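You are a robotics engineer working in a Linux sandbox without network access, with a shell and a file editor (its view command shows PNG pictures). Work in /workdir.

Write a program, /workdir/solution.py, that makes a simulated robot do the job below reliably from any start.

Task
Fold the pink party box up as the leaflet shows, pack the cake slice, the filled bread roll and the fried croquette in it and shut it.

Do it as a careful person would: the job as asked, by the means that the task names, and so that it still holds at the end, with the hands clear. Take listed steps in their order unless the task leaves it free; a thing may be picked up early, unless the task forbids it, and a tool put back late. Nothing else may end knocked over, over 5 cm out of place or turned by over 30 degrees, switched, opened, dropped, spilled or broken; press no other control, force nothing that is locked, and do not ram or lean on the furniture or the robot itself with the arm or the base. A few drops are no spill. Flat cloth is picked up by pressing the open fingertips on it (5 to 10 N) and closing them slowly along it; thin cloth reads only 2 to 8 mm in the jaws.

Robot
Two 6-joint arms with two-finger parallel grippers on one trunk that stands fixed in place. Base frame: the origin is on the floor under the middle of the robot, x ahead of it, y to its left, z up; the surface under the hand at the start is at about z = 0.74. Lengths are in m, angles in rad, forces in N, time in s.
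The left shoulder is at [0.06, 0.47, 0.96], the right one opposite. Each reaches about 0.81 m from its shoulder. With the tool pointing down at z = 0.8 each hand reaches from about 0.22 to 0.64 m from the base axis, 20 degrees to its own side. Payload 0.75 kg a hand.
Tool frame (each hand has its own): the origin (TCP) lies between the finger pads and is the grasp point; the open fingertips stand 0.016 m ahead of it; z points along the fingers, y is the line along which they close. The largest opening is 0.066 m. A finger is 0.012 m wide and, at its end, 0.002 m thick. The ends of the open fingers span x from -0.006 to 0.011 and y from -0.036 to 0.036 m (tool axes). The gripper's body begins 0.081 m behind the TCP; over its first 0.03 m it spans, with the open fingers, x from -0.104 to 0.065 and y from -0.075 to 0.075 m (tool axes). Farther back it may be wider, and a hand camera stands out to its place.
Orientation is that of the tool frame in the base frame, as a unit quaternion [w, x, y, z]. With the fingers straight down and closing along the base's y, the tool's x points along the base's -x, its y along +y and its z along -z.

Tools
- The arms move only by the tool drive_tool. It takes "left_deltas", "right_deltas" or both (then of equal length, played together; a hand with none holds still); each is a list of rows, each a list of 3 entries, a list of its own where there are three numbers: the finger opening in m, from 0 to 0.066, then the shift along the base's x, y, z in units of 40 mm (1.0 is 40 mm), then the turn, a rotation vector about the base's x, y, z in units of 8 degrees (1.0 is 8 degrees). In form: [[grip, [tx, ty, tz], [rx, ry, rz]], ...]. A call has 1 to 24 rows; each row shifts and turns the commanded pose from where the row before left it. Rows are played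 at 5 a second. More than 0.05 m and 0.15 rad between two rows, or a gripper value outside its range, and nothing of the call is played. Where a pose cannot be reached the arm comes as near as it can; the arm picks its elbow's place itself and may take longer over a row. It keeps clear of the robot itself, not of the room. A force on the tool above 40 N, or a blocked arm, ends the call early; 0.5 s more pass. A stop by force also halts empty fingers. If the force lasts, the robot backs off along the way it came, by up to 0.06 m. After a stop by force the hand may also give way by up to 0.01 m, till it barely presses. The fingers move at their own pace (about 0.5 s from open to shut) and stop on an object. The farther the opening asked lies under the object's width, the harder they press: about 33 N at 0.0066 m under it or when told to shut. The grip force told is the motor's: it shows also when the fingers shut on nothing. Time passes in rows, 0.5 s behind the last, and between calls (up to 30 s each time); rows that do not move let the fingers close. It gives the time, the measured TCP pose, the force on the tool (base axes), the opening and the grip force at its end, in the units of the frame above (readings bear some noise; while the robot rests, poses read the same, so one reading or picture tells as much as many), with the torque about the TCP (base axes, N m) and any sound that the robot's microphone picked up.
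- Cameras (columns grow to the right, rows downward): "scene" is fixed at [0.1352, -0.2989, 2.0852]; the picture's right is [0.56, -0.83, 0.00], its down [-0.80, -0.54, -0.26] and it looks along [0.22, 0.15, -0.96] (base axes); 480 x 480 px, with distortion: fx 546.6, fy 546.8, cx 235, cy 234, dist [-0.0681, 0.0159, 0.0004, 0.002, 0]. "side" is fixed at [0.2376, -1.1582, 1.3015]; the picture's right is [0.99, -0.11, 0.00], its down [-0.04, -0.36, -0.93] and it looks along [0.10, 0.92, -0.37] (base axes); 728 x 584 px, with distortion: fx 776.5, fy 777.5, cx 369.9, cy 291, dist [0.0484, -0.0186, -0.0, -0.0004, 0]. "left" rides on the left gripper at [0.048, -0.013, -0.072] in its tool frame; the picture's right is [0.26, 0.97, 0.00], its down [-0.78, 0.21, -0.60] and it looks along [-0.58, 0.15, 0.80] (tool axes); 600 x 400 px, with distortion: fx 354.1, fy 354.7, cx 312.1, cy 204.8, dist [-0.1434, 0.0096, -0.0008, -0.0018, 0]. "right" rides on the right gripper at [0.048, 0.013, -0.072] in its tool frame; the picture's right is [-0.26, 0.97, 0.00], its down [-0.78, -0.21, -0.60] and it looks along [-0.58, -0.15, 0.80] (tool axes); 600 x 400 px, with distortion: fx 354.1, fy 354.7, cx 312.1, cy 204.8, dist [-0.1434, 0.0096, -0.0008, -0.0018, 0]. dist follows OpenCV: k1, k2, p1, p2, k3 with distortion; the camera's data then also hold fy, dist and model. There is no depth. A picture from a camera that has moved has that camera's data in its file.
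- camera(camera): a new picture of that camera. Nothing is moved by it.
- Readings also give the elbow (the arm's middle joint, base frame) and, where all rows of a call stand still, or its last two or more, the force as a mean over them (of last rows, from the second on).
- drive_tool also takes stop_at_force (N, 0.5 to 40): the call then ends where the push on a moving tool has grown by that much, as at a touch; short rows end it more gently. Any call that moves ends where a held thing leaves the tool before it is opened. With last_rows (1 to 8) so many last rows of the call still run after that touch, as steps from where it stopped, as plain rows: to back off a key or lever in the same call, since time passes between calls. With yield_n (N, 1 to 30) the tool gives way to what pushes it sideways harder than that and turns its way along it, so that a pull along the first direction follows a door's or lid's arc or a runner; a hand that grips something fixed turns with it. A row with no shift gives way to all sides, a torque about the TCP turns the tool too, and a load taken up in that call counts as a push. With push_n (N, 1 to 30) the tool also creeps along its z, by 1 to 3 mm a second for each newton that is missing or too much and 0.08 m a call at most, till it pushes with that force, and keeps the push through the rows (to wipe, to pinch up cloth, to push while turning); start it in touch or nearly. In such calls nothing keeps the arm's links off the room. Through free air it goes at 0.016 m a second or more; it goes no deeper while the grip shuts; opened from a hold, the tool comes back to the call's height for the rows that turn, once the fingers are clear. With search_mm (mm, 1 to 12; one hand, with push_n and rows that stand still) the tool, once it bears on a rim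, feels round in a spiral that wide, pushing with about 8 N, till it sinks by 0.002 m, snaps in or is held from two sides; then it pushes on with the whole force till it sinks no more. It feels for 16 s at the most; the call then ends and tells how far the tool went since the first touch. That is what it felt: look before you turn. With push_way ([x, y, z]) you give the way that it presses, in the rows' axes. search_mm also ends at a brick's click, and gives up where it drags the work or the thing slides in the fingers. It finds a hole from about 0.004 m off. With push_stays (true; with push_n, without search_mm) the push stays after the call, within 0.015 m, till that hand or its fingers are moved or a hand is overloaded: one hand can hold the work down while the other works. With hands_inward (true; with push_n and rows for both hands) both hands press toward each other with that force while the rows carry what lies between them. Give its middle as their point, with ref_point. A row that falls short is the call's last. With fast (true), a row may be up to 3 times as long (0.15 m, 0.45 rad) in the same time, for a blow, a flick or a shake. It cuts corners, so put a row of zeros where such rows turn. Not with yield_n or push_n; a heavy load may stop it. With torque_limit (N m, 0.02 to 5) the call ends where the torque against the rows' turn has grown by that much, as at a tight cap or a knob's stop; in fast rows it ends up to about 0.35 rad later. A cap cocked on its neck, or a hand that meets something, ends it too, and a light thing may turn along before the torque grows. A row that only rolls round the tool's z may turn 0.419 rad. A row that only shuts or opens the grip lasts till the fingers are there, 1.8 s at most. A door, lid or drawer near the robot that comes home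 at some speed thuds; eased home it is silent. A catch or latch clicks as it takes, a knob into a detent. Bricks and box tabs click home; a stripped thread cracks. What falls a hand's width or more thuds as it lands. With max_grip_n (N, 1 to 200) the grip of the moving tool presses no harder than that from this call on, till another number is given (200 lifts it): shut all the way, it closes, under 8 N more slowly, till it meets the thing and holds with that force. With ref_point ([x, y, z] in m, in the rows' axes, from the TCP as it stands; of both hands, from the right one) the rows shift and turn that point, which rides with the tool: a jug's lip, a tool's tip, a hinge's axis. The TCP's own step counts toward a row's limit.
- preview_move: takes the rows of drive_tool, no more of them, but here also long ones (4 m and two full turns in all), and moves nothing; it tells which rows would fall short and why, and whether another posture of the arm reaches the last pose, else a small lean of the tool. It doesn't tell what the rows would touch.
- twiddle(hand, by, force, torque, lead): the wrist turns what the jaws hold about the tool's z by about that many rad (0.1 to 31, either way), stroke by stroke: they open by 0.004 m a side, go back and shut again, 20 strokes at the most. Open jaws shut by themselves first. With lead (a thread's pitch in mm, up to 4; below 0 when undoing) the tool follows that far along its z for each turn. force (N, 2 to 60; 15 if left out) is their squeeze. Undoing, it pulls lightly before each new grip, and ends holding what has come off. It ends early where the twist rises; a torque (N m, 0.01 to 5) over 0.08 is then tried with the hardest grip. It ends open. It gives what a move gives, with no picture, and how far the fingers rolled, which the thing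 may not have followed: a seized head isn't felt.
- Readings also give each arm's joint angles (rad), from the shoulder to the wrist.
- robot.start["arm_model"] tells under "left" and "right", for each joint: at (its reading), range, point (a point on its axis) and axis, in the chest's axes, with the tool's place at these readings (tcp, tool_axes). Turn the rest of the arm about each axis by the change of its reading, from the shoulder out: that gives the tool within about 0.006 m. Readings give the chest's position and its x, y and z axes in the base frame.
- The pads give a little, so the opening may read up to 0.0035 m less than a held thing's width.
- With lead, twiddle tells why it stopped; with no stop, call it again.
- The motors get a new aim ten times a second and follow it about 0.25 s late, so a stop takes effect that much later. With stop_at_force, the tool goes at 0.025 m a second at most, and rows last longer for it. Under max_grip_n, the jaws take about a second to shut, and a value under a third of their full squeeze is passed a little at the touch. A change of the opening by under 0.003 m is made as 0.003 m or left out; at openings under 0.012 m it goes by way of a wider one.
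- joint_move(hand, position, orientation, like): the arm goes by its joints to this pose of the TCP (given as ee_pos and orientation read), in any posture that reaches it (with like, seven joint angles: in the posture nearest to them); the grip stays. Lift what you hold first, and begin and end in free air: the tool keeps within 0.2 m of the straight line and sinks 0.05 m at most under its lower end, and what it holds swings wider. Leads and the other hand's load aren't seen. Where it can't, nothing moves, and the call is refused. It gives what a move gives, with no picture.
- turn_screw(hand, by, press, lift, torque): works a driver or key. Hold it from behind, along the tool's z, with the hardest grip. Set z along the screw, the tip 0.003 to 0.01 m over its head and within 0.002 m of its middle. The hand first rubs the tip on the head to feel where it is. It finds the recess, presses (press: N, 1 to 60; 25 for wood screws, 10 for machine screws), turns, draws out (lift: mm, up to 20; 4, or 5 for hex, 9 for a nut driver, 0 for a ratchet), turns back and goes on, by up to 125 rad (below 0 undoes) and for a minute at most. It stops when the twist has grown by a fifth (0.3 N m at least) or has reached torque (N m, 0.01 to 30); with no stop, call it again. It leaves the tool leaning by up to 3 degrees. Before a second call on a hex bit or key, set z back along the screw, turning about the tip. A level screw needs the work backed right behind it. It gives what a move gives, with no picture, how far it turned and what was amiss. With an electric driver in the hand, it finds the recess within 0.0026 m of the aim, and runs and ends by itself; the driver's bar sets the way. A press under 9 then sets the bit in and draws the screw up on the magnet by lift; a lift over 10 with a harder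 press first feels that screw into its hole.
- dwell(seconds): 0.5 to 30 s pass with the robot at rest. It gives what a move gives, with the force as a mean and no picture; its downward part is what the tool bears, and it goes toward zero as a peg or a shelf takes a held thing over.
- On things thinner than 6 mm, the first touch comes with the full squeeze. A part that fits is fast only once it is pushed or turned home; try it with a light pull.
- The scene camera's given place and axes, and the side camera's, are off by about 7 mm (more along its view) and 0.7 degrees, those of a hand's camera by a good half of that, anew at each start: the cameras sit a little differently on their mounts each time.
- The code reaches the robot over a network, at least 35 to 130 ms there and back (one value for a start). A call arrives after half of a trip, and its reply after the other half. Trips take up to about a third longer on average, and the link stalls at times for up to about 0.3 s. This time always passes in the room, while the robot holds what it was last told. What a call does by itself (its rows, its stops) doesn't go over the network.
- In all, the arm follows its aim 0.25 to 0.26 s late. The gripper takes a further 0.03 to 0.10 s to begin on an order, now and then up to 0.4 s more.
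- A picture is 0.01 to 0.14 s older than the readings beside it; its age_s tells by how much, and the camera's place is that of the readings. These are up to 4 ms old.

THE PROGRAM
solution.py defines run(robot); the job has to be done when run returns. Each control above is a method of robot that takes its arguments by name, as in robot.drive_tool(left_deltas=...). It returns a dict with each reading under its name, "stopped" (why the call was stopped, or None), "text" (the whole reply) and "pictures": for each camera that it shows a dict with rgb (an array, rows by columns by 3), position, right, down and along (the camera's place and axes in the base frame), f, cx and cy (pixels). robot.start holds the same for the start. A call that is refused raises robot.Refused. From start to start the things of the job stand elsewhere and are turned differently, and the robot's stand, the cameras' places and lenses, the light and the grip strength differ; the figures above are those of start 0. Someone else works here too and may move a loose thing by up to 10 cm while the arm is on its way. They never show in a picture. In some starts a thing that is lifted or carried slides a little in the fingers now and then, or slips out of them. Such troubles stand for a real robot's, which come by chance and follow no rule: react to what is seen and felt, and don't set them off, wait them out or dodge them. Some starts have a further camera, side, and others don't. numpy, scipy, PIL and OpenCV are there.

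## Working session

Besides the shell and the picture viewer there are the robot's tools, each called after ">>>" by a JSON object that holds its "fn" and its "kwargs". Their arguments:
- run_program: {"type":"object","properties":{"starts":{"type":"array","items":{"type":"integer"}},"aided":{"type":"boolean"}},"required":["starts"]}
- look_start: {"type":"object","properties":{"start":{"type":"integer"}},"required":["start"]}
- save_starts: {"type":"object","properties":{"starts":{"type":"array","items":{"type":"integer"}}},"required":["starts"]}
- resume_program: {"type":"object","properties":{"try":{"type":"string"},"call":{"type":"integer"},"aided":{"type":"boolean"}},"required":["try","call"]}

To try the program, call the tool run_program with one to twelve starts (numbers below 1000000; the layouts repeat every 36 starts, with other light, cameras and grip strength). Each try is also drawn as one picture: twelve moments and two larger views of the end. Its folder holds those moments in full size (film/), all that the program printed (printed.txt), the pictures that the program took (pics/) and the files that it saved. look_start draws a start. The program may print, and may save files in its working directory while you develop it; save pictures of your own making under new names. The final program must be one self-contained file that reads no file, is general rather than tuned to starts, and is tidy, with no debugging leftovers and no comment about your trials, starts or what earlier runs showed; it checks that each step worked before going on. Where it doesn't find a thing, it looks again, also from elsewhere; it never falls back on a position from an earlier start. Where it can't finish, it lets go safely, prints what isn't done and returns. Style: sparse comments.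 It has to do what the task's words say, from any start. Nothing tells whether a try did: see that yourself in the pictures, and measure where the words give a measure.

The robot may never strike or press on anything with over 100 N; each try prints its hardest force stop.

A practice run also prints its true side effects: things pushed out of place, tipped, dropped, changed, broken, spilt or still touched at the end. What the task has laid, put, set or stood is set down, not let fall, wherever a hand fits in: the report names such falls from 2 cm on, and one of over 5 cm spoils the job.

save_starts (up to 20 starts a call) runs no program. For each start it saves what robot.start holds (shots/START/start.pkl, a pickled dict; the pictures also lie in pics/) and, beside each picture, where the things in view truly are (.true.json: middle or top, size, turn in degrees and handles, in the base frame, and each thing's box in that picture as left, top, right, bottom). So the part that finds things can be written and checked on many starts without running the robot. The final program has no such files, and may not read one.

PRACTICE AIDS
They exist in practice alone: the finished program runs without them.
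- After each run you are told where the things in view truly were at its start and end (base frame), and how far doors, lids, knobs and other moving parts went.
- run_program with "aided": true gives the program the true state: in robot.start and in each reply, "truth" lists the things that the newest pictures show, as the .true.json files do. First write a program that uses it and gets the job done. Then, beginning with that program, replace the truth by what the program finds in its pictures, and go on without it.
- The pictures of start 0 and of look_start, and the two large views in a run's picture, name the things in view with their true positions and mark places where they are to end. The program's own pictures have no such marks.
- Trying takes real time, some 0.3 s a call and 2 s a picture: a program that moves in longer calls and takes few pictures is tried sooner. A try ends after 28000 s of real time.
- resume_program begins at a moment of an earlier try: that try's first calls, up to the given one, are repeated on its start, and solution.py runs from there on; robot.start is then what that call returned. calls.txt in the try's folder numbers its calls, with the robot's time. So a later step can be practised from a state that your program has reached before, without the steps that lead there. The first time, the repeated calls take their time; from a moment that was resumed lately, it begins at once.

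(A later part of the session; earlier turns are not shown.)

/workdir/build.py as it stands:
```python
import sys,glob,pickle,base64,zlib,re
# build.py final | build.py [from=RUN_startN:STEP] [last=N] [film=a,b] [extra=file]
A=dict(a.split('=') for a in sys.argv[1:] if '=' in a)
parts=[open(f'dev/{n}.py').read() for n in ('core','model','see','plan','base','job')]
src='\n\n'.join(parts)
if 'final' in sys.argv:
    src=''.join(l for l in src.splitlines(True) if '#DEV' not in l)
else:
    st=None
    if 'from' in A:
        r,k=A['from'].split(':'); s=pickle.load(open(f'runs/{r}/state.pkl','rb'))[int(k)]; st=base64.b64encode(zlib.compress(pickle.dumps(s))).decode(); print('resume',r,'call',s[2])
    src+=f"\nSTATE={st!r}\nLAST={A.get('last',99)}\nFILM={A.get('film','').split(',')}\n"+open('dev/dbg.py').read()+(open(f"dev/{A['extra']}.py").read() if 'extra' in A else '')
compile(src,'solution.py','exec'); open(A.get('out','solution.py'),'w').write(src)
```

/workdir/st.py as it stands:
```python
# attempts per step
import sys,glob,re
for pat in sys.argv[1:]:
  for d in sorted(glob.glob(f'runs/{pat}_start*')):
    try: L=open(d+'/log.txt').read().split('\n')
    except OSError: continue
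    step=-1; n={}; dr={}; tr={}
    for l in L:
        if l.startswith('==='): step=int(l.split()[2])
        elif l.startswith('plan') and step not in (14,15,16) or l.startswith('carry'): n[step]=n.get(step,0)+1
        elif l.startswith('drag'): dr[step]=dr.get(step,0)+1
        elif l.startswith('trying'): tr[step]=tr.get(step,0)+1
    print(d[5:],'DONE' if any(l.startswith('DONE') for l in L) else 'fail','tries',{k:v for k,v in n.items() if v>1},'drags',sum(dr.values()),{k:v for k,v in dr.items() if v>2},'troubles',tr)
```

>>> {"fn": "run_program", "kwargs": {"starts": [133,135], "aided": true}}

```text
start 133: the program ran to its end; ended at 79 s after 31 calls; force stops 0; side effects: none; picture: runs/095_start133/film.png
truly, at the start (base frame, m): pink party box middle [0.433, 0.354, 0.741], turned 8.0 degrees; cake slice middle [0.477, -0.02, 0.754], turned 1.0 degrees; pink party box inside top [0.433, 0.356, 0.743], turned 8.0 degrees; filled bread roll middle [0.484, -0.132, 0.754], turned -93.0 degrees; fried croquette middle [0.607, -0.107, 0.75], turned -111.0 degrees; pink party box left front ear middle [0.337, 0.247, 0.741], turned to -0.0 degrees (shut 90.0, open 0.0); pink party box left side middle [0.324, 0.338, 0.741], turned to -0.0 degrees (shut 90.0, open 0.0); pink party box front wall middle [0.447, 0.259, 0.741], turned to -0.0 degrees (shut 90.0, open 0.0); pink party box wall top middle [0.452, 0.227, 0.741], turned to -0.0 degrees (shut 90.0, open 0.0); pink party box inner wall middle [0.456, 0.196, 0.741], turned to -0.0 degrees (shut 90.0, open 0.0); pink party box left back ear middle [0.311, 0.43, 0.741], turned to 0.0 degrees (shut 90.0, open 0.0); pink party box back wall middle [0.42, 0.449, 0.741], turned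 to -0.0 degrees (shut 90.0, open 0.0); pink party box right front ear middle [0.556, 0.278, 0.741], turned to -0.0 degrees (shut 90.0, open 0.0); pink party box right side middle [0.543, 0.37, 0.741], turned to -0.0 degrees (shut 90.0, open 0.0); pink party box right back ear middle [0.529, 0.462, 0.741], turned to 0.0 degrees (shut 90.0, open 0.0); pink party box left lid wing middle [0.309, 0.528, 0.741], turned to 0.0 degrees (shut 90.0, open 0.0)
truly, at the end (base frame, m): pink party box middle [0.433, 0.354, 0.741], turned 8.0 degrees; cake slice middle [0.477, -0.02, 0.754], turned 1.0 degrees; pink party box inside top [0.433, 0.356, 0.743], turned 8.0 degrees; filled bread roll middle [0.484, -0.132, 0.754], turned -93.0 degrees; fried croquette middle [0.607, -0.107, 0.75], turned -111.0 degrees; pink party box left lid wing middle [0.309, 0.528, 0.741], turned to 0.0 degrees (shut 90.0, open 0.0); pink party box lid middle [0.407, 0.539, 0.741], turned to -0.0 degrees (shut 90.0, open 0.0); pink party box lid flap middle [0.394, 0.624, 0.741], turned to -0.0 degrees (shut 90.0, open 0.0); pink party box left back ear middle [0.311, 0.43, 0.741], turned to 0.0 degrees (shut 90.0, open 0.0); pink party box back wall middle [0.42, 0.449, 0.741], turned to -0.0 degrees (shut 90.0, open 0.0); pink party box right lid wing middle [0.503, 0.556, 0.741], turned to 0.0 degrees (shut 90.0, open 0.0); pink party box left side middle [0.324, 0.338, 0.741], turned to -0.0 degrees (shut 90.0, open 0.0); pink party box right back ear middle [0.529, 0.462, 0.741], turned to 0.0 degrees (shut 90.0, open 0.0); pink party box right side middle [0.543, 0.37, 0.741], turned to -0.0 degrees (shut 90.0, open 0.0); pink party box left front ear middle [0.337, 0.247, 0.741], turned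 to -0.0 degrees (shut 90.0, open 0.0); pink party box front wall middle [0.447, 0.259, 0.741], turned to -0.0 degrees (shut 90.0, open 0.0)
truly, parts that move: pink party box left front ear turns from 90 (shut) to 0 (open) degrees: -0 at the start, -0 to -0 on the way, -0 at the end; pink party box left side turns from 90 (shut) to 0 (open) degrees: -0 at the start, -0 to -0 on the way, -0 at the end; pink party box front wall turns from 90 (shut) to 0 (open) degrees: -0 at the start, -0 to -0 on the way, -0 at the end; pink party box wall top turns from 90 (shut) to 0 (open) degrees: -0 at the start, -0 to -0 on the way, -0 at the end; pink party box inner wall turns from 90 (shut) to 0 (open) degrees: -0 at the start, -0 to -0 on the way, -0 at the end; pink party box left back ear turns from 90 (shut) to 0 (open) degrees: 0 at the start, 0 to 0 on the way, 0 at the end; pink party box back wall turns from 90 (shut) to 0 (open) degrees: -0 at the start, -0 to -0 on the way, -0 at the end; pink party box right front ear turns from 90 (shut) to 0 (open) degrees: -0 at the start, -0 to -0 on the way, -0 at the end
0 DONE at call 31 cpu 3

start 135: the program ran to its end; ended at 98 s after 37 calls; force stops 0; side effects: none; picture: runs/095_start135/film.png
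truly, at the start (base frame, m): pink party box middle [0.48, 0.304, 0.741], turned -168.0 degrees; cake slice middle [0.511, -0.099, 0.754], turned 135.0 degrees; pink party box inside top [0.481, 0.302, 0.743], turned -168.0 degrees; filled bread roll middle [0.516, -0.189, 0.754], turned -157.0 degrees; fried croquette middle [0.597, -0.166, 0.75], turned 48.0 degrees; pink party box right back ear middle [0.392, 0.19, 0.741], turned to 0.0 degrees (shut 90.0, open 0.0); pink party box right side middle [0.372, 0.28, 0.741], turned to -0.0 degrees (shut 90.0, open 0.0); pink party box right lid wing middle [0.424, 0.098, 0.741], turned to 0.0 degrees (shut 90.0, open 0.0); pink party box back wall middle [0.501, 0.21, 0.741], turned to -0.0 degrees (shut 90.0, open 0.0); pink party box right front ear middle [0.353, 0.371, 0.741], turned to -0.0 degrees (shut 90.0, open 0.0); pink party box lid middle [0.52, 0.121, 0.741], turned to -0.0 degrees (shut 90.0, open 0.0); pink party box front wall middle [0.46, 0.397, 0.741], turned to -0.0 degrees (shut 90.0, open 0.0); pink party box wall top middle [0.454, 0.429, 0.741], turned to -0.0 degrees (shut 90.0, open 0.0); pink party box left back ear middle [0.608, 0.236, 0.741], turned to 0.0 degrees (shut 90.0, open 0.0); pink party box lid flap middle [0.538, 0.038, 0.741], turned to -0.0 degrees (shut 90.0, open 0.0); pink party box left side middle [0.589, 0.327, 0.741], turned to -0.0 degrees (shut 90.0, open 0.0)
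truly, at the end (base frame, m): pink party box middle [0.48, 0.304, 0.741], turned -168.0 degrees; cake slice middle [0.511, -0.099, 0.754], turned 135.0 degrees; pink party box inside top [0.481, 0.302, 0.743], turned -168.0 degrees; filled bread roll middle [0.516, -0.189, 0.754], turned -157.0 degrees; fried croquette middle [0.597, -0.166, 0.75], turned 48.0 degrees; pink party box inner wall middle [0.447, 0.46, 0.741], turned to -0.0 degrees (shut 90.0, open 0.0); pink party box right front ear middle [0.353, 0.371, 0.741], turned to -0.0 degrees (shut 90.0, open 0.0); pink party box wall top middle [0.454, 0.429, 0.741], turned to -0.0 degrees (shut 90.0, open 0.0); pink party box front wall middle [0.46, 0.397, 0.741], turned to -0.0 degrees (shut 90.0, open 0.0); pink party box right side middle [0.372, 0.28, 0.741], turned to -0.0 degrees (shut 90.0, open 0.0); pink party box left front ear middle [0.569, 0.417, 0.741], turned to -0.0 degrees (shut 90.0, open 0.0); pink party box left side middle [0.589, 0.327, 0.741], turned to -0.0 degrees (shut 90.0, open 0.0); pink party box right back ear middle [0.392, 0.19, 0.741], turned to 0.0 degrees (shut 90.0, open 0.0)
truly, parts that move: pink party box right back ear turns from 90 (shut) to 0 (open) degrees: 0 at the start, 0 to 0 on the way, 0 at the end; pink party box right side turns from 90 (shut) to 0 (open) degrees: -0 at the start, -0 to -0 on the way, -0 at the end; pink party box right lid wing turns from 90 (shut) to 0 (open) degrees: 0 at the start, 0 to 0 on the way, 0 at the end; pink party box back wall turns from 90 (shut) to 0 (open) degrees: -0 at the start, -0 to -0 on the way, -0 at the end; pink party box right front ear turns from 90 (shut) to 0 (open) degrees: -0 at the start, -0 to -0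 on the way, -0 at the end; pink party box lid turns from 90 (shut) to 0 (open) degrees: -0 at the start, -0 to -0 on the way, -0 at the end; pink party box front wall turns from 90 (shut) to 0 (open) degrees: -0 at the start, -0 to -0 on the way, -0 at the end; pink party box wall top turns from 90 (shut) to 0 (open) degrees: -0 at the start, -0 to -0 on the way, -0 at the end
0 DONE at call 37 cpu 3
```

```bash
cd /workdir && python3 build.py
```

```text
(no output)
```

>>> {"fn": "run_program", "kwargs": {"starts": [133], "aided": true}}

```text
start 133: the program ran to its end; ended at 1408 s after 630 calls; force stops 0; side effects: none; picture: runs/096_start133/film.png
truly, at the start (base frame, m): pink party box middle [0.433, 0.354, 0.741], turned 8.0 degrees; cake slice middle [0.477, -0.02, 0.754], turned 1.0 degrees; pink party box inside top [0.433, 0.356, 0.743], turned 8.0 degrees; filled bread roll middle [0.484, -0.132, 0.754], turned -93.0 degrees; fried croquette middle [0.607, -0.107, 0.75], turned -111.0 degrees; pink party box left front ear middle [0.337, 0.247, 0.741], turned to -0.0 degrees (shut 90.0, open 0.0); pink party box left side middle [0.324, 0.338, 0.741], turned to -0.0 degrees (shut 90.0, open 0.0); pink party box front wall middle [0.447, 0.259, 0.741], turned to -0.0 degrees (shut 90.0, open 0.0); pink party box wall top middle [0.452, 0.227, 0.741], turned to -0.0 degrees (shut 90.0, open 0.0); pink party box inner wall middle [0.456, 0.196, 0.741], turned to -0.0 degrees (shut 90.0, open 0.0); pink party box left back ear middle [0.311, 0.43, 0.741], turned to 0.0 degrees (shut 90.0, open 0.0); pink party box back wall middle [0.42, 0.449, 0.741], turned to -0.0 degrees (shut 90.0, open 0.0); pink party box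 right front ear middle [0.556, 0.278, 0.741], turned to -0.0 degrees (shut 90.0, open 0.0); pink party box right side middle [0.543, 0.37, 0.741], turned to -0.0 degrees (shut 90.0, open 0.0); pink party box right back ear middle [0.529, 0.462, 0.741], turned to 0.0 degrees (shut 90.0, open 0.0); pink party box left lid wing middle [0.309, 0.528, 0.741], turned to 0.0 degrees (shut 90.0, open 0.0)
truly, at the end (base frame, m): pink party box middle [0.381, 0.001, 0.741], turned -1.0 degrees; cake slice middle [0.406, -0.006, 0.757], turned 0.0 degrees; pink party box inside top [0.381, 0.002, 0.743], turned -1.0 degrees; filled bread roll middle [0.343, 0.0, 0.757], turned -86.0 degrees; fried croquette middle [0.392, 0.037, 0.753], turned 0.0 degrees; pink party box wall top middle [0.381, -0.063, 0.799], turned to 93.9 degrees (shut 90.0, open 0.0); pink party box left front ear middle [0.328, -0.062, 0.77], turned to 89.6 degrees (shut 90.0, open 0.0); pink party box front wall middle [0.38, -0.066, 0.771], turned to 89.5 degrees (shut 90.0, open 0.0); pink party box inner wall middle [0.381, -0.059, 0.77], turned to 85.4 degrees (shut 90.0, open 0.0); pink party box lid flap middle [0.381, -0.054, 0.771], turned to 86.0 degrees (shut 90.0, open 0.0); pink party box left lid wing middle [0.305, 0.006, 0.776], turned to 91.1 degrees (shut 90.0, open 0.0); pink party box left side middle [0.3, 0.002, 0.771], turned to 90.1 degrees (shut 90.0, open 0.0); pink party box lid middle [0.381, 0.008, 0.798], turned to 93.8 degrees (shut 90.0, open 0.0); pink party box right front ear middle [0.432, -0.063, 0.77], turned to 89.6 degrees (shut 90.0, open 0.0); pink party box left back ear middle [0.33, 0.065, 0.77], turned to 89.5 degrees (shut 90.0, open 0.0); pink party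 box back wall middle [0.382, 0.068, 0.771], turned to 88.0 degrees (shut 90.0, open 0.0)
truly, parts that move: pink party box left front ear turns from 90 (shut) to 0 (open) degrees: -0 at the start, -78.9 to 157.4 on the way, 89.6 at the end; pink party box left side turns from 90 (shut) to 0 (open) degrees: -0 at the start, -0 to 161.5 on the way, 90.1 at the end; pink party box front wall turns from 90 (shut) to 0 (open) degrees: -0 at the start, -0 to 90.5 on the way, 89.5 at the end; pink party box wall top turns from 90 (shut) to 0 (open) degrees: -0 at the start, -0 to 96.4 on the way, 93.9 at the end; pink party box inner wall turns from 90 (shut) to 0 (open) degrees: -0 at the start, -0 to 113.8 on the way, 85.4 at the end; pink party box left back ear turns from 90 (shut) to 0 (open) degrees: 0 at the start, -78.9 to 167.5 on the way, 89.5 at the end; pink party box back wall turns from 90 (shut) to 0 (open) degrees: -0 at the start, -0.8 to 90.5 on the way, 88 at the end; pink party box right front ear turns from 90 (shut) to 0 (open) degrees: -0 at the start, -77.4 to 155.3 on the way, 89.6 at the end
1 trying again: the bread roll is not where it should be
17 DONE at call 630 cpu 251
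```

```bash
cd /workdir && awk '/=== step 1 /,/=== step 2 /' runs/096_start133/log.txt | cut -c1-220; python3 st.py 096
```

```text
=== step 1 clear the table from call 31 cpu 3
trying again: the bread roll is not where it should be
  #35 let_go r:e=[2 2 2] F=[ 4  3 -2] g=66 |
#40 inspect 534/2 at 439,359,8 err [5.5 5.2 0.4] |
table 294.0 -404.0 foods cake [485. -16.] err [7.9 4. ] -1 t0 brea [397. -97.] err [5.3 5. ] 87 t0 croq [ 612. -103.] err [5.  4.4] -1 t0
grasp croq [ 605. -101.] err [-2.  6.] -0 t0
carry [ 500. -280.] m=13 r:13(j7) c=9 z=[0.2 0.6] b=[-0.3 -0.7] 0
  #47 carry r:e=[4 1 4] F=[-9 -4  3] g=66 |
close croq [605. -99.] err [-1.8  7.5] 0 t0 shift [0.1 1.5] z [0.2 0.6]
  #49 carry r:e=[2 1 2] F=[-9 -6  3] g=46 |
  #50 carry r:e=[2 1 2] F=[-8 -4  3] g=46 |
  #51 shut r:e=[3 1 1] F=[-4 -3  4] g=23 |
  #52 carry r:e=[ 2  0 -2] F=[-10  -1   2] g=23 |
  #53 carry r:e=[4 0 1] F=[-1  0  2] g=23 |
  #54 carry r:e=[-2 -1  1] F=[-11  -2   6] g=23 |
  #55 open r:e=[-2 -1 -1] F=[-10  -2   2] g=31 |
  #56 carry r:e=[-2 -2 -4] F=[14  1 -3] g=66 |
carried croq [ 500. -284.] err [1.6 0.9] 0 t0 in box axes [ -33.6 -645.3]
grasp brea [397. -97.] err [5.2 5. ] 87 t0
carry [ 400. -280.] m=30 r:30(j7) c=0 z=[0. 0.] b=[ 1. -0.] 0
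  #61 carry r:e=[-2  0  0] F=[-6 -7  1] g=66 |
close brea [398. -96.] err [5.8 5.7] 87 t0 shift [0.6 0.7] z [-0. -0.]
  #63 carry r:e=[-1  0  0] F=[0 2 2] g=66 |
  #64 carry r:e=[-1 -1  0] F=[-2 -1  2] g=66 |
  #65 shut r:e=[ 0 -2 -2] F=[1 1 4] g=43 |
  #66 carry r:e=[ 0 -1 -3] F=[ 5  3 -4] g=43 |
  #67 carry r:e=[-1 -2 -1] F=[ 0 -1  3] g=43 |
  #68 carry r:e=[1 1 1] F=[-2 -2  3] g=43 |
  #69 open r:e=[1 1 1] F=[-4 -3  1] g=58 |
  #70 carry r:e=[-1  1  0] F=[ 5  3 -3] g=66 |
carried brea [ 407. -282.] err [6.9 3.4] 87 t0 in box axes [-124.9 -629.3]
grasp cake [478. -10.] err [ 0.8 10.2] -0 t0
carry [ 600. -280.] m=14 r:14(j7) c=3 z=[0.4 0. ] b=[-0.9 -0. ] 0
  #76 carry r:e=[2 3 6] F=[-4 -9  2] g=66 |
close cake [479.  -9.] err [ 2. 11.] -0 t0 shift [1.1 0.9] z [0.4 0. ]
  #78 carry r:e=[1 1 3] F=[-7 -8  2] g=66 |
  #79 carry r:e=[0 2 3] F=[-6 -9  3] g=66 |
  #80 shut r:e=[3 4 4] F=[-2 -1  2] g=36 |
  #81 carry r:e=[1 0 3] F=[ 7  3 -4] g=36 |
  #82 carry r:e=[ 1 -1  1] F=[3 0 2] g=36 |
  #83 carry r:e=[-1  3  1] F=[-6 -3  5] g=36 |
  #84 open r:e=[-2  2 -2] F=[-5 -3  2] g=49 |
  #85 carry r:e=[-3  5  0] F=[-7 -3  2] g=66 |
carried cake [ 596. -276.] err [1.5 8.3] 0 t0 in box axes [  62.5 -651.1]
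=== step 2 fold up a side from call 86 cpu 13
096_start133 DONE tries {1: 3, 2: 2, 12: 8} drags 6 {} troubles {1: 1}
```

```bash
cd /workdir && awk '/=== step 12 /,/=== step 13 /' runs/096_start133/log.txt | cut -c1-200; echo; awk '/=== step 2 /,/=== step 3 /' runs/096_start133/log.txt | cut -c1-200
```

```text
=== step 12 fold the flap of the lid from call 373 cpu 148
plan [ 404. -120.    3.] m=15 l:44(j7) c=1 z=[-0.2 -0.2] b=[ 0.9 -0.3] 0 r:15(j7) c=5 z=[-0.2  0.3] b=[ 0.8 -0.5] 0
#376 confirm 111/5 at 404,-122,3 err [ 3.5  2.3 -0. ] |
  #377 approach l:e=[ 0 -1  1] F=[1 0 2] g=66 r:e=[ 3 -3  1] F=[0 0 2] g=0 |
  #378 press r:e=[-1  0  1] F=[-6 -9  9] g=0 | box=400,-122,3
  #379 press r:e=[0 0 0] F=[ -7 -10  26] g=0 |
#380 confirm 43/0 at 404,-120,3 err [ 4.2  1.7 -0.1] |
  #381 lift_edge l:e=[-1  0 -1] F=[-3 11 -3] g=66 |
  #382 lift_edge l:e=[-10 -18   5] F=[ 0  0 -4] g=66 |
  #383 lift_edge l:e=[1 0 1] F=[-1 -1  2] g=66 |
  #385 fold_over l:e=[-1 -6  1] F=[-4  4  2] g=39 |
  #386 fold_over l:e=[ 2 -2  0] F=[ 5 -4 -3] g=66 |
  #387 let_go l:e=[ 1 -1  0] F=[ 0  0 -5] g=66 r:e=[ 0  1 -1] F=[10  9 -3] g=0 |
#391 inspect 701/82 704/57 773/2 790/3 at 404,-119,3 err [4.  2.9 0.3] |
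  leaves lf=-6(0)?0.59/0.5
plan [ 404. -119.    3.] m=11 l:41(j7) c=1 z=[-0.2 -0.3] b=[ 1.  -0.1] 0 r:17(things) c=3 z=[-0.2  0.5] b=[ 0.2 -0.8] 0
#395 confirm 87/0 at 405,-120,3 err [5. 2. 0.] |
  #396 approach l:e=[-1 -1  1] F=[-1  1  2] g=66 r:e=[4 2 3] F=[1 0 1] g=0 |
  #397 press r:e=[0 1 3] F=[-4 -4  9] g=0 |
  #398 press r:e=[0 0 0] F=[-2 -3 25] g=0 |
#399 confirm 39/0 at 405,-120,3 err [5.4 1.9 0.2] |
  #400 lift_edge l:e=[-10 -24   5] F=[ 0  0 -4] g=66 |
  #401 lift_edge l:e=[-10 -22   6] F=[ 0  1 -4] g=66 |
  #402 lift_edge l:e=[ 1 -1  0] F=[ 0 -2  2] g=66 |
  #404 fold_over l:e=[-1 -7  1] F=[-4  4  2] g=39 |
  #405 fold_over l:e=[ 4 -1  0] F=[ 2 -1 -4] g=66 |
  #406 let_go l:e=[ 2  0 -1] F=[ 0 -1 -3] g=66 r:e=[-2  1 -1] F=[ 8  7 -3] g=0 |
#411 inspect 696/86 703/59 772/4 797/3 at 404,-119,3 err [4.1 3.  0.3] |
  leaves lf=-8(-0)?0.59/0.48
plan [ 404. -119.    3.] m=11 l:43(things) c=1 z=[-0.3 -0.2] b=[ 0.9 -0.4] 0 r:17(things) c=3 z=[-0.2  0.5] b=[ 0.2 -0.8] 0
#415 confirm 135/0 at 405,-120,3 err [5.5 1.8 0.1] |
  #416 approach l:e=[ 0 -1  2] F=[ 0 -1  3] g=66 r:e=[ 4 -2  1] F=[-7 -7  3] g=0 |
  #417 press r:e=[1 3 3] F=[-2 -3  6] g=0 | box=401,-121,3
  #418 press r:e=[0 0 0] F=[-3 -5 24] g=0 |
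#419 confirm 48/0 at 406,-119,3 err [4.7 2.4 0.1] |
  #420 lift_edge l:e=[-1  0  0] F=[-3 10 -1] g=66 |
  #421 lift_edge l:e=[ -5 -14   3] F=[ 0  1 -4] g=66 |
  #422 lift_edge l:e=[0 0 1] F=[ 1 -1  1] g=66 |
  #424 fold_over l:e=[-1 -5  2] F=[-4  4  1] g=39 |
  #425 fold_over l:e=[2 0 0] F=[ 4 -4 -2] g=65 |
  #426 let_go l:e=[ 1  0 -2] F=[ 0 -1 -4] g=65 r:e=[-1  3 -2] F=[ 8  8 -4] g=0 |
#431 inspect 696/84 725/58 772/4 788/5 at 405,-117,3 err [3.7 3.9 0.3] |
  leaves lf=-3(2)?0.57/0.5
plan [ 405. -117.    3.] m=15 l:15(j7) c=3 z=[ 0.6 -0.1] b=[-0.8 -0.3] 0 r:17(things) c=3 z=[-0.2  0.5] b=[ 0.2 -0.8] 0
#435 confirm 173/1 at 406,-117,3 err [4.8 3.9 0.2] |
  #436 approach l:e=[ 0 -3  2] F=[-2  2  4] g=65 r:e=[ 4 -1  2] F=[-8 -8  3] g=0 |
  #437 press r:e=[1 1 3] F=[-5 -7 10] g=0 |
  #438 press r:e=[0 0 0] F=[ 1 -1 26] g=0 |
#439 confirm 60/1 at 406,-117,3 err [5.2 3.7 0.2] |
  #440 lift_edge l:e=[ 0 -1  1] F=[-1  9 -4] g=66 |
  #441 lift_edge l:e=[ -5 -19   8] F=[ 0  0 -4] g=65 |
  #442 lift_edge l:e=[ 2 -1  3] F=[ 0 -1  4] g=65 |
  #444 fold_over l:e=[-1 -5  2] F=[-1  3  2] g=39 |
  #445 fold_over l:e=[1 1 1] F=[ 4 -5 -4] g=66 |
  #446 let_go l:e=[3 2 0] F=[ 3 -5 -4] g=66 r:e=[0 0 0] F=[ 8  7 -3] g=0 |
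#451 inspect 675/85 687/57 744/4 783/3 at 405,-117,3 err [3.6 4.2 0.3] |
  leaves lf=-8(0)?0.6/0.49
plan [ 405. -117.    3.] m=11 l:41(j7) c=1 z=[-0.2 -0.3] b=[ 1.  -0.1] 0 r:17(things) c=3 z=[-0.2  0.5] b=[ 0.2 -0.8] 0
#455 confirm 92/0 at 405,-118,3 err [ 4.4  2.9 -0. ] |
  #456 approach l:e=[-1  0  1] F=[ 1 -2  3] g=66 r:e=[ 0 -1  1] F=[-3 -4  2] g=0 |
  #457 press r:e=[3 1 3] F=[-7 -8  7] g=0 | box=401,-119,3
  #458 press r:e=[0 0 0] F=[-8 -9 24] g=0 |
#459 confirm 38/0 at 406,-117,3 err [5.2 2.2 0. ] |
  #460 lift_edge l:e=[ 0 -1  1] F=[-2 13 -2] g=66 |
  #461 lift_edge l:e=[-11 -23   6] F=[ 0  1 -4] g=66 |
  #462 lift_edge l:e=[ 0 -1  1] F=[ 1 -2  2] g=66 |
  #464 fold_over l:e=[-1 -5  1] F=[-3  6  1] g=39 |
  #465 fold_over l:e=[ 3 -1  0] F=[ 3 -2 -3] g=66 |
  #466 let_go l:e=[ 1 -1 -1] F=[ 0  0 -4] g=66 r:e=[ 1  1 -2] F=[ 7  8 -4] g=0 | box=402,-119,3
#471 inspect 712/83 693/57 760/3 780/2 at 406,-115,3 err [3.5 4.  0.3] |
  leaves lf=-6(0)?0.59/0.5
plan [ 406. -115.    3.] m=13 l:18(j7) c=3 z=[ 0.6 -0. ] b=[-0.8 -0.4] 0 r:17(things) c=3 z=[-0.2  0.5] b=[ 0.2 -0.8] 0
#475 confirm 169/1 at 407,-115,3 err [4.9 4.  0.2] |
  #476 approach l:e=[ 0 -2  1] F=[-3  4  3] g=66 r:e=[ 2 -2  4] F=[-4 -5  3] g=0 |
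  #477 press r:e=[2 1 3] F=[ -8 -10   9] g=0 | box=402,-118,3
  #478 press r:e=[0 0 0] F=[-1  0 25] g=0 |
#479 confirm 63/2 at 407,-115,3 err [5.2 3.  0.1] |
  #480 lift_edge l:e=[0 0 0] F=[-2  8 -1] g=66 |
  #481 lift_edge l:e=[ -4 -16   6] F=[ 0  1 -4] g=66 | lf=3 box=401,-118,3
  #482 lift_edge l:e=[ 2 -2  1] F=[ 0 -2  3] g=66 |
  #484 fold_over l:e=[-2 -5  2] F=[-3  6  3] g=39 |
  #485 fold_over l:e=[2 1 2] F=[ 3 -6 -3] g=66 |
  #486 let_go l:e=[3 1 1] F=[ 5 -6 -3] g=66 r:e=[ 0  1 -1] F=[ 8  8 -3] g=0 | box=402,-118,3
#491 inspect 679/82 696/55 755/1 771/1 at 406,-114,3 err [3.5 4.2 0.1] |
  leaves lf=2(3)?0.61/0.53
plan [ 406. -114.    3.] m=14 l:14(j7) c=3 z=[ 0.6 -0.1] b=[-0.8 -0.3] 0 r:17(things) c=3 z=[-0.2  0.5] b=[ 0.2 -0.8] 0
#495 confirm 163/1 at 407,-114,3 err [4.9 4.2 0. ] |
  #496 approach l:e=[-1 -1  2] F=[-3  3  3] g=66 r:e=[-1  1  0] F=[-6 -7  2] g=0 |
  #497 press r:e=[1 2 3] F=[-6 -6  8] g=0 | box=402,-117,3
  #498 press r:e=[0 0 0] F=[-3 -4 23] g=0 |
#499 confirm 58/1 at 408,-114,3 err [ 5.8  3.4 -0. ] |
  #500 lift_edge l:e=[-1 -1  0] F=[-3 10 -1] g=66 |
  #501 lift_edge l:e=[ 0 -9  5] F=[ 2  5 -3] g=66 | lf=54 box=402,-117,2
  #502 lift_edge l:e=[ 0 -2  1] F=[ 1 -1  2] g=66 | lf=24
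  #504 fold_over l:e=[5 1 2] F=[0 6 2] g=40 | lf=112
  #505 fold_over l:e=[1 0 1] F=[ 2 -5 -3] g=66 | lf=64
  #506 let_go l:e=[3 1 0] F=[ 3 -5 -4] g=66 r:e=[-1  2 -2] F=[ 8  9 -4] g=0 |
#511 inspect 755/1 758/1 698/46 702/62 at 406,-114,3 err [3.5 3.3 1. ] |
  leaves lf=52(64)?0.63/0.46
plan [ 406. -114.    3.] m=11 l:41(j7) c=1 z=[-0.2 -0.3] b=[ 1.  -0.2] 0 r:17(things) c=3 z=[-0.2  0.5] b=[ 0.2 -0.8] 0
#515 confirm 70/7 at 406,-121,2 err [ 4.1 -3.6  0.4] |
  #516 approach l:e=[ 2 -1  1] F=[-4  3  2] g=66 r:e=[2 0 0] F=[1 2 2] g=0 |
  #517 press r:e=[ 1 -1  2] F=[-5 -6 11] g=0 | box=402,-116,2
  #518 press r:e=[0 0 0] F=[-5 -2 24] g=0 |
#519 confirm 24/7 at 409,-119,2 err [ 7.5 -3.   0.1] |
#520 confirm 210/0 at 407,-114,3 err [5.  1.8 1.3] |
  #522 fold_over l:e=[-3 -3 -2] F=[-5  7  2] g=39 | lf=121
  #523 fold_over l:e=[ 2 -1  0] F=[ 4 -3 -4] g=66 | lf=70
  #524 let_go l:e=[ 0 -1 -2] F=[-1 -1 -4] g=66 r:e=[ 2  0 -1] F=[ 8  8 -4] g=0 |
#529 inspect 804/1 740/14 716/55 725/64 at 406,-113,3 err [3.9 2.7 1. ] |
  leaves lf=64(70)?0.64/0.46
=== step 13 raise the back wall from call 529 cpu 229

=== step 2 fold up a side from call 86 cpu 13
goal [360. 135.  12.] m=17
drag [357. 134.   8.] m=18 l:18(j7) c=1 z=[ 0.1 -0. ] b=[ 0.9 -0.4] [ 0 90  3]
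#89 confirm 41/0 at 438,359,8 err [5.1 5.1 0.2] |
  #90 approach l:e=[2 1 2] F=[2 0 2] g=0 |
  #91 press l:e=[0 0 0] F=[-1  1 10] g=0 |
  #92 press l:e=[0 0 0] F=[ 0  1 12] g=0 |
  #94 slide l:e=[7 1 0] F=[ 2 -1 -4] g=0 | box=395,197,18
  #95 let_go l:e=[ 3  0 -2] F=[ 1  1 -4] g=0 |
#99 inspect 0/289 at 357,134,8 err [-38.3 -62.6  -9.6] |
#103 inspect 420/0 at 399,202,19 err [4.3 4.5 0.5] |
plan [399. 202.  19.] m=10 l:15(things) c=4 z=[-0.  -0.4] b=[ 0.6 -0.7] -45 r:10(j7) c=3 z=[0.3 0.5] b=[-0.9 -0.1] -45
#105 calibrate 116/0 at 400,203,19 err [5.  5.6 0.7] |
#108 calibrate 134/0 at 399,202,19 err [4.5 4.9 0.6] |
#110 calibrate 126/0 at 399,202,19 err [4.2 4.5 0.5] |
cal left mount [ 1.3 -0.7 -4.2]+-[0.8 0.9 0.9] dq [-0.1 -0.   0.2 -0.8 -1.7 -4.4] right mount [0.4 1.6 0.7]+-[1.4 1.7 2. ] dq [-1.8 -0.1  0.1  4.9 -0.1 -3.6]
plan [399. 202.  19.] m=10 l:15(things) c=4 z=[-0.  -0.4] b=[ 0.6 -0.7] -45 r:10(j7) c=3 z=[0.2 0.5] b=[-0.9 -0.1] -45
#114 confirm 120/0 at 400,199,19 err [4.8 2.4 0.6] |
  #115 approach l:e=[1 0 4] F=[1 0 2] g=66 r:e=[1 0 3] F=[0 2 2] g=0 |
  #116 press r:e=[0 2 3] F=[ -4 -11   8] g=0 | box=395,199,18
  #117 press r:e=[0 1 0] F=[-2 -6 24] g=0 | box=395,200,18
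#118 confirm 46/0 at 402,201,18 err [6.8 1.2 0.2] |
  #119 lift_edge l:e=[3 1 0] F=[9 3 7] g=66 |
  #120 lift_edge l:e=[-19 -22  -5] F=[ 7 -5 -4] g=66 | rs=10
  #121 lift_edge l:e=[2 0 3] F=[-8  2  3] g=66 |
  #124 fold_over l:e=[ 0 -3  4] F=[ 1  1 20] g=15 | rs=161 rbe=-77 rfe=-77
  #125 fold_over l:e=[ 3  0 -1] F=[ 0  0 -4] g=66 | rs=94 rbe=-42 rfe=-42
  #126 let_go r:e=[0 0 0] F=[ 5 10 -3] g=0 |
#131 inspect 477/7 363/43 302/112 303/112 305/113 at 400,205,18 err [5.4 5.2 0.4] |
  leaves rs=93(94) rfe=-40(-42) rbe=-42(-42)
=== step 3 fold up a side from call 131 cpu 21
```

```bash
cd /workdir && for r in 07 08 09; do for n in $(ls runs | grep "^$r" | cut -d_ -f1 | uniq); do python3 st.py $n 2>/dev/null; done; done | grep -v "tries {}" | cut -c1-150 | tail -70; cat dev/dbg.py
```

```text
071_start3 DONE tries {1: 3, 2: 2, 8: 2, 10: 2, 14: 2, 16: 3, 17: 2} drags 44 {2: 37} troubles {2: 2, 14: 1, 16: 1, 17: 1}
071_start34 fail tries {1: 2, 15: 4} drags 24 {2: 15} troubles {2: 1, 9: 1, 15: 5}
071_start7 fail tries {1: 3, 16: 3, 17: 2} drags 6 {} troubles {16: 3, 17: 5}
072_start3 DONE tries {1: 4, 8: 2} drags 19 {2: 14} troubles {1: 1, 2: 4}
072_start34 fail tries {1: 2, 3: 2} drags 3 {} troubles {3: 5}
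072_start5 fail tries {1: 3, 9: 2} drags 7 {} troubles {9: 5}
072_start7 DONE tries {1: 3, 14: 2} drags 6 {} troubles {14: 1}
073_start25 DONE tries {1: 3, 2: 2, 8: 2} drags 6 {} troubles {}
073_start27 DONE tries {1: 3, 2: 2} drags 13 {2: 8} troubles {}
073_start29 DONE tries {1: 3, 2: 2} drags 13 {2: 8} troubles {}
073_start34 DONE tries {1: 2, 2: 2} drags 13 {5: 3} troubles {}
073_start35 DONE tries {2: 2, 8: 2} drags 8 {} troubles {}
073_start5 DONE tries {1: 3, 2: 2, 8: 2} drags 9 {} troubles {}
073_start6 DONE tries {1: 3, 2: 2} drags 5 {} troubles {}
073_start9 fail tries {1: 3, 2: 2, 7: 2, 8: 9} drags 4 {} troubles {7: 1, 8: 6}
075_start10 DONE tries {1: 3, 2: 2, 8: 2} drags 7 {} troubles {}
075_start11 DONE tries {1: 5, 2: 2, 14: 2} drags 5 {} troubles {1: 2}
075_start12 DONE tries {1: 3, 2: 2} drags 6 {} troubles {}
075_start14 DONE tries {2: 2, 8: 2} drags 6 {} troubles {}
075_start15 DONE tries {1: 3, 2: 2, 8: 2} drags 7 {} troubles {}
075_start16 DONE tries {1: 3, 2: 2} drags 6 {} troubles {}
075_start8 DONE tries {1: 2, 2: 2, 8: 2, 12: 2} drags 7 {} troubles {}
075_start9 DONE tries {1: 3, 2: 2} drags 6 {} troubles {}
076_start11 DONE tries {1: 3} drags 0 {} troubles {}
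076_start17 DONE tries {1: 2} drags 0 {} troubles {}
076_start18 DONE tries {1: 3} drags 0 {} troubles {1: 1}
076_start19 DONE tries {1: 3} drags 0 {} troubles {}
077_start21 DONE tries {1: 4, 2: 2, 8: 3, 12: 2} drags 4 {} troubles {1: 1}
077_start23 DONE tries {1: 2, 2: 2, 8: 4} drags 6 {} troubles {}
077_start24 DONE tries {1: 3, 2: 2} drags 6 {} troubles {}
077_start26 DONE tries {1: 2, 2: 2, 8: 2} drags 5 {} troubles {}
077_start28 DONE tries {1: 3, 2: 2, 16: 2} drags 5 {} troubles {16: 1}
080_start17 DONE tries {1: 2, 2: 2} drags 6 {} troubles {}
080_start18 DONE tries {1: 3, 2: 2} drags 6 {} troubles {1: 1}
080_start19 DONE tries {1: 3, 2: 2} drags 7 {} troubles {}
080_start2 DONE tries {1: 3, 2: 2, 16: 3} drags 6 {} troubles {16: 2}
080_start22 DONE tries {1: 3, 2: 2} drags 6 {} troubles {}
080_start30 DONE tries {2: 2} drags 6 {} troubles {}
080_start31 DONE tries {2: 2} drags 6 {} troubles {}
080_start32 DONE tries {2: 2, 12: 2} drags 6 {} troubles {}
082_start109 fail tries {1: 4, 2: 2} drags 4 {} troubles {1: 1, 9: 10}
091_start109 DONE tries {9: 2} drags 1 {} troubles {}
092_start112 DONE tries {1: 3, 2: 2, 16: 2} drags 6 {} troubles {16: 1}
092_start113 DONE tries {1: 3, 2: 2} drags 9 {} troubles {}
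092_start114 DONE tries {1: 4, 2: 2} drags 6 {} troubles {1: 1}
092_start115 fail tries {1: 2} drags 0 {} troubles {1: 6}
092_start116 DONE tries {1: 2, 2: 2} drags 6 {} troubles {}
092_start117 DONE tries {1: 4, 2: 2, 16: 2} drags 6 {} troubles {1: 1, 16: 1}
092_start118 DONE tries {1: 3, 2: 2, 16: 2} drags 7 {} troubles {16: 1}
092_start119 DONE tries {1: 3, 2: 2} drags 5 {} troubles {}
092_start120 DONE tries {1: 3, 2: 2} drags 7 {} troubles {}
092_start121 DONE tries {2: 2} drags 8 {} troubles {}
092_start122 DONE tries {2: 2} drags 6 {} troubles {}
092_start123 DONE tries {1: 3, 2: 2} drags 5 {} troubles {1: 1}
093_start114 DONE tries {1: 3} drags 0 {} troubles {}
093_start115 DONE tries {1: 4} drags 0 {} troubles {1: 1}
093_start117 DONE tries {1: 3} drags 0 {} troubles {1: 1}
094_start124 DONE tries {1: 3, 2: 2} drags 6 {} troubles {}
094_start125 DONE tries {1: 2, 2: 2} drags 6 {} troubles {}
094_start126 DONE tries {1: 3, 2: 2} drags 6 {} troubles {1: 1}
094_start127 DONE tries {1: 4, 2: 2} drags 7 {} troubles {1: 1}
094_start128 DONE tries {1: 3, 2: 2} drags 6 {} troubles {}
094_start129 DONE tries {1: 3, 2: 2} drags 6 {} troubles {}
094_start130 DONE tries {1: 3, 2: 2} drags 6 {} troubles {}
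094_start131 DONE tries {1: 2, 2: 2, 9: 2} drags 6 {} troubles {9: 1}
094_start132 DONE tries {1: 4, 2: 2} drags 6 {} troubles {1: 1}
094_start133 fail tries {1: 2} drags 0 {} troubles {1: 6}
094_start134 DONE tries {1: 2, 2: 2, 12: 2, 14: 2} drags 5 {} troubles {14: 1}
094_start135 DONE tries {1: 4, 2: 2} drags 14 {2: 8} troubles {1: 1}
096_start133 DONE tries {1: 3, 2: 2, 12: 8} drags 6 {} troubles {1: 1}
import pickle, base64, sys, zlib, time, traceback
np.set_printoptions(precision=1,suppress=True,linewidth=200)
NAMES={'front':'front wall','top':'wall top','inner':'inner wall','back':'back wall','lid':'lid','flap':'lid flap'}
for s_,n_ in((-1,'left'),(1,'right')):
    NAMES.update({('side',s_):n_+' side',('wing',s_):n_+' lid wing',('ear',s_,1):n_+' back ear',('ear',s_,-1):n_+' front ear'})
SHORT={k:''.join(w[0] for w in v.split()) if v!='lid' else 'lid' for k,v in NAMES.items()}
class Spy:
    def __init__(s,robot): s.robot=robot; s.n=0; s.T={}; s.cur={}; s.Refused=robot.Refused; s.last=None; s.side=False
    def note(s,r):
        s.n+=1; s.cur={t['name'].replace('pink party box ','').replace('pink party ',''):t for t in r.get('truth',[])}; s.T.update(s.cur); s.last=r; return r
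    def camera(s,**k): return s.note(s.robot.camera(**k))
    def drive_tool(s,**k):
        try: r=s.note(s.robot.drive_tool(**k))
        except s.Refused: s.n+=1; raise
        extra=[l for l in r['text'].split('\n') if l and not l.startswith(('time','left_','right_','chest','left joints','right joints'))]
        extra=[l for l in extra if not l.startswith('stops so far')]
        if extra: print(f'#{s.n} !!',*extra)
        return r
class Dev(Job):
    shown={}; saved=[]
    def truth(s):
        T=s.robot.cur; o=''
        for k,n in NAMES.items():
            if n in T and abs(s.shown.get(n,0)-T[n]['now'])>=2: s.shown[n]=T[n]['now']; o+=f" {SHORT[k]}={T[n]['now']:.0f}"
        if 'box' in T:
            b=T['box']; t=f" box={b['centre'][0]*1000:.0f},{b['centre'][1]*1000:.0f},{b['yaw']:.0f}"+(f" t{b['tilt']}" if b['tilt'] else '')+(f" z{b['centre'][2]*1000-741:.0f}" if b['centre'][2]>0.7435 else '')
            if t!=s.shown.get('box'): o+=t; s.shown['box']=t
        return o
    def go(s,ways,**k):
        f=sys._getframe(1); name=f.f_code.co_name
        goal={a:next((w[0] for w in way[::-1] if w[0] is not None),a.aim()[0]) for a,way in ways.items()}
        super().go(ways,**k)
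        if name!='travel':
            print(f"  #{s.robot.n} {name}",*[f"{a.name[0]}:e={np.round(a.tip-goal[a]).astype(int)} F={np.round(s.robot.last[a.name+'_wrist_force']).astype(int)} g={a.width:.0f}" for a in ways],'|'+s.truth())
            if name in FILM and s.robot.side: s.robot.camera(camera='side')
    moves=[]
    def drive(s,rows,**k):
        super().drive(rows,**k); f=sys._getframe(1); L=f.f_locals
        if L['part'][-1]==len(L['rows'][L['a']])-1:
            for a in rows: s.moves.append(dict(n=s.robot.n,arm=a.name,by=sys._getframe(3).f_code.co_name,free=L['free'],hold=L['hold'],aim=a.aim_q.copy(),q=a.q.copy(),slack=a.slack.copy(),F=a.friction.copy(),push=a.push.copy(),bias=a.bias.copy(),last=np.array([r[1] for r in rows[a][-3:]])*40,J=a.kin.forward(a.q)[2]))
    def picture(s,arm=None):
        p=super().picture(arm); p.n=s.robot.n; return p
    def explain(s,pictures,shift):
        before=copy.deepcopy((s.estimate,s.outcomes)); r=super().explain(pictures,shift); T=s.robot.T; b=s.box
        s.saved.append(dict(before=before,shift=shift,pics=[(p.n,p.name,getattr(p,'q',None)) for p in pictures],T=copy.deepcopy(T),white=s.white,by=sys._getframe(1).f_code.co_name))
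        o=f"#{s.robot.n} {sys._getframe(1).f_code.co_name} "+' '.join(f'{a}/{d}' for _,a,d,_ in s.fits)+f" at {b.c[0]:.0f},{b.c[1]:.0f},{b.yaw:.0f}"
        if 'box' in T: o+=f" err {np.r_[b.c[:2]-np.array(T['box']['centre'][:2])*1000,wrap(b.yaw-T['box']['yaw'])]}"
        for k,v in s.angles.items():
            t=T.get(NAMES[k],{}).get('now')
            if k not in LEAVES and (any(k in x for x in before[1]) or t is not None and abs(t-v)>8): o+=f" {SHORT[k]}~{v:.0f}"+(f"({t:.0f})" if t is not None else '')
        print(o,'|'+s.truth()); return r
    def inspect(s,*a):
        Estimate.scores.clear(); super().inspect(*a); T=s.robot.T
        if Estimate.scores: print('  leaves',*[f"{SHORT[k]}={v[0]}({T.get(NAMES[k],{}).get('now',999):.0f})"+(f'?{v[1]}/{v[2]}' if v[1]<0.7 or v[1]-v[2]<0.2 else '') for k,v in Estimate.scores.items()])
    def calibrate(s):
        super().calibrate(); E=s.estimate
        print('cal',*[f'{n} mount {E.x[E.CAMERA[n]][:3]}+-{np.sqrt(E.P.diagonal()[E.CAMERA[n]][:3])} dq {E.x[E.OFFSET[n]]/D}' for n in E.OFFSET])
    def food(s,f):
        t=[v for n,v in s.robot.T.items() if f.kind in n]
        return f"{f.kind[:4]} {f.centre[:2].round()}"+(f" err {f.centre[:2]-np.array(t[0]['centre'][:2])*1000} {(np.arctan2(f.axis[1],f.axis[0])/D-t[0]['yaw']+90)%180-90:.0f} t{t[0]['tilt']}" if t else '')
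    def find_foods(s):
        super().find_foods(); print('table',s.table.near,s.table.right,'foods',*map(s.food,s.foods.values()))
    def carry(s,kind,*a):
        super().carry(kind,*a); print('carried',s.food(s.foods[kind]),'in box axes',((s.foods[kind].centre-s.box.c)@s.box.R)[:2])
    def spot(s,kind,near):
        old=s.foods[kind]; super().spot(kind,near)
        if sys._getframe(1).f_code.co_name=='carry' and s.right.tip[2]<TABLE+55: print('close',s.food(s.foods[kind]),'shift',(s.foods[kind].centre-old.centre)[:2],'z',s.right.R[:2,2].round(1))
    def note(s,what,pose,margin,hands):
        if what=='drag' and sys._getframe(2).f_code.co_name=='<genexpr>': return
        if what=='carry': print('grasp',s.food(s.foods[pose.kind]))
        print(what,np.round(np.r_[pose.c[:2],pose.yaw]) if isinstance(pose,Pose) else pose and pose.centre[:2].round(),f'm={margin:.0f}',
              *[f"{o.arm.name[0]}:{o.margin:.0f}({o.why}) c={o.cost:.0f} z={o.R[:2,2].round(1)} b={-o.R[:2,0].round(1)} {getattr(o,'spot',o.line)}" for o in hands if o])
def run(robot):
    spy=Spy(robot); first=0; real=sys.stdout; sys.stdout=open('log.txt','w')
    if STATE:
        d,first,spy.n,spy.T,spy.side=pickle.loads(zlib.decompress(base64.b64decode(STATE))); job=Dev.__new__(Dev); thaw(job,d); job.robot=spy
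    else:
        job=Dev(spy,robot.start); spy.side='side' in robot.start['pictures']
    steps=job.steps(); states={}
    try:
        for i in range(first,min(len(steps),LAST)):
            states[i]=(freeze(job),i,spy.n,copy.deepcopy(spy.T),spy.side); print(f'=== step {i} {steps[i][0]} from call {spy.n} cpu {time.process_time():.0f}')
            if not job.see_through(*steps[i][1:]): print('NOT DONE',steps[i][0]); break
        else:
            states[i+1]=(freeze(job),i+1,spy.n,copy.deepcopy(spy.T),spy.side); print('DONE at call',spy.n)
    except SystemExit: pass
    except Exception: traceback.print_exc(file=sys.stdout); print('CRASH')
    pickle.dump(states,open('state.pkl','wb')); pickle.dump(job.moves,open('moves.pkl','wb')); sys.stdout.close(); sys.stdout=real; step=''; L=open('log.txt').read().split('\n'); out=[]
    for l in L:
        if l.startswith('==='): step=l.split()[2]
        elif l.startswith(('trying','while','NOT','DONE')): out.append(step+' '+l[:70])
        elif l=='CRASH': out+=L[L.index(l)-4:L.index(l)]
    print('\n'.join(out[:4]+out[4:][-4:]),'cpu',round(time.process_time()))
    for r in job.saved: r['before']=(r['before'][0].x,r['before'][0].P,r['before'][1])
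    pickle.dump((job.saved,{k:robot.start[k] for k in robot.start if k not in('pictures',)}),open('looks.pkl','wb'))
def freeze(j):
    def d(o): return {k:v for k,v in o.__dict__.items() if k not in('kin','debug')}
    return copy.deepcopy(dict(job={k:v for k,v in j.__dict__.items() if k in('clicks','white','outcomes','locked')},arms=[(d(a),d(a.kin)) for a in j.arms],est=d(j.estimate),table=j.table and d(j.table),foods={k:d(f) for k,f in j.foods.items()}))
def thaw(j,s):
    def mk(c,d): o=c.__new__(c); o.__dict__.update(d); return o
    j.__dict__.update(s['job']); j.arms=j.left,j.right=[mk(Arm,dict({'holding':False},**a,kin=mk(Kinematics,k))) for a,k in s['arms']]
    j.estimate=mk(Estimate,s['est']); j.table=s['table'] and mk(Table,s['table']); j.attempt=0; j.locked=getattr(j,'locked',False)
    if hasattr(j.table,'leaflet'): f=j.table.leaflet[j.table.leaflet[:,0].argmin()]; j.table.faces=np.array([f[:2]]*3); j.table.bounds=np.full(3,24-f[2])
    j.seen={k:(mk(Food,f),j.box) for k,f in s['foods'].items()}
```

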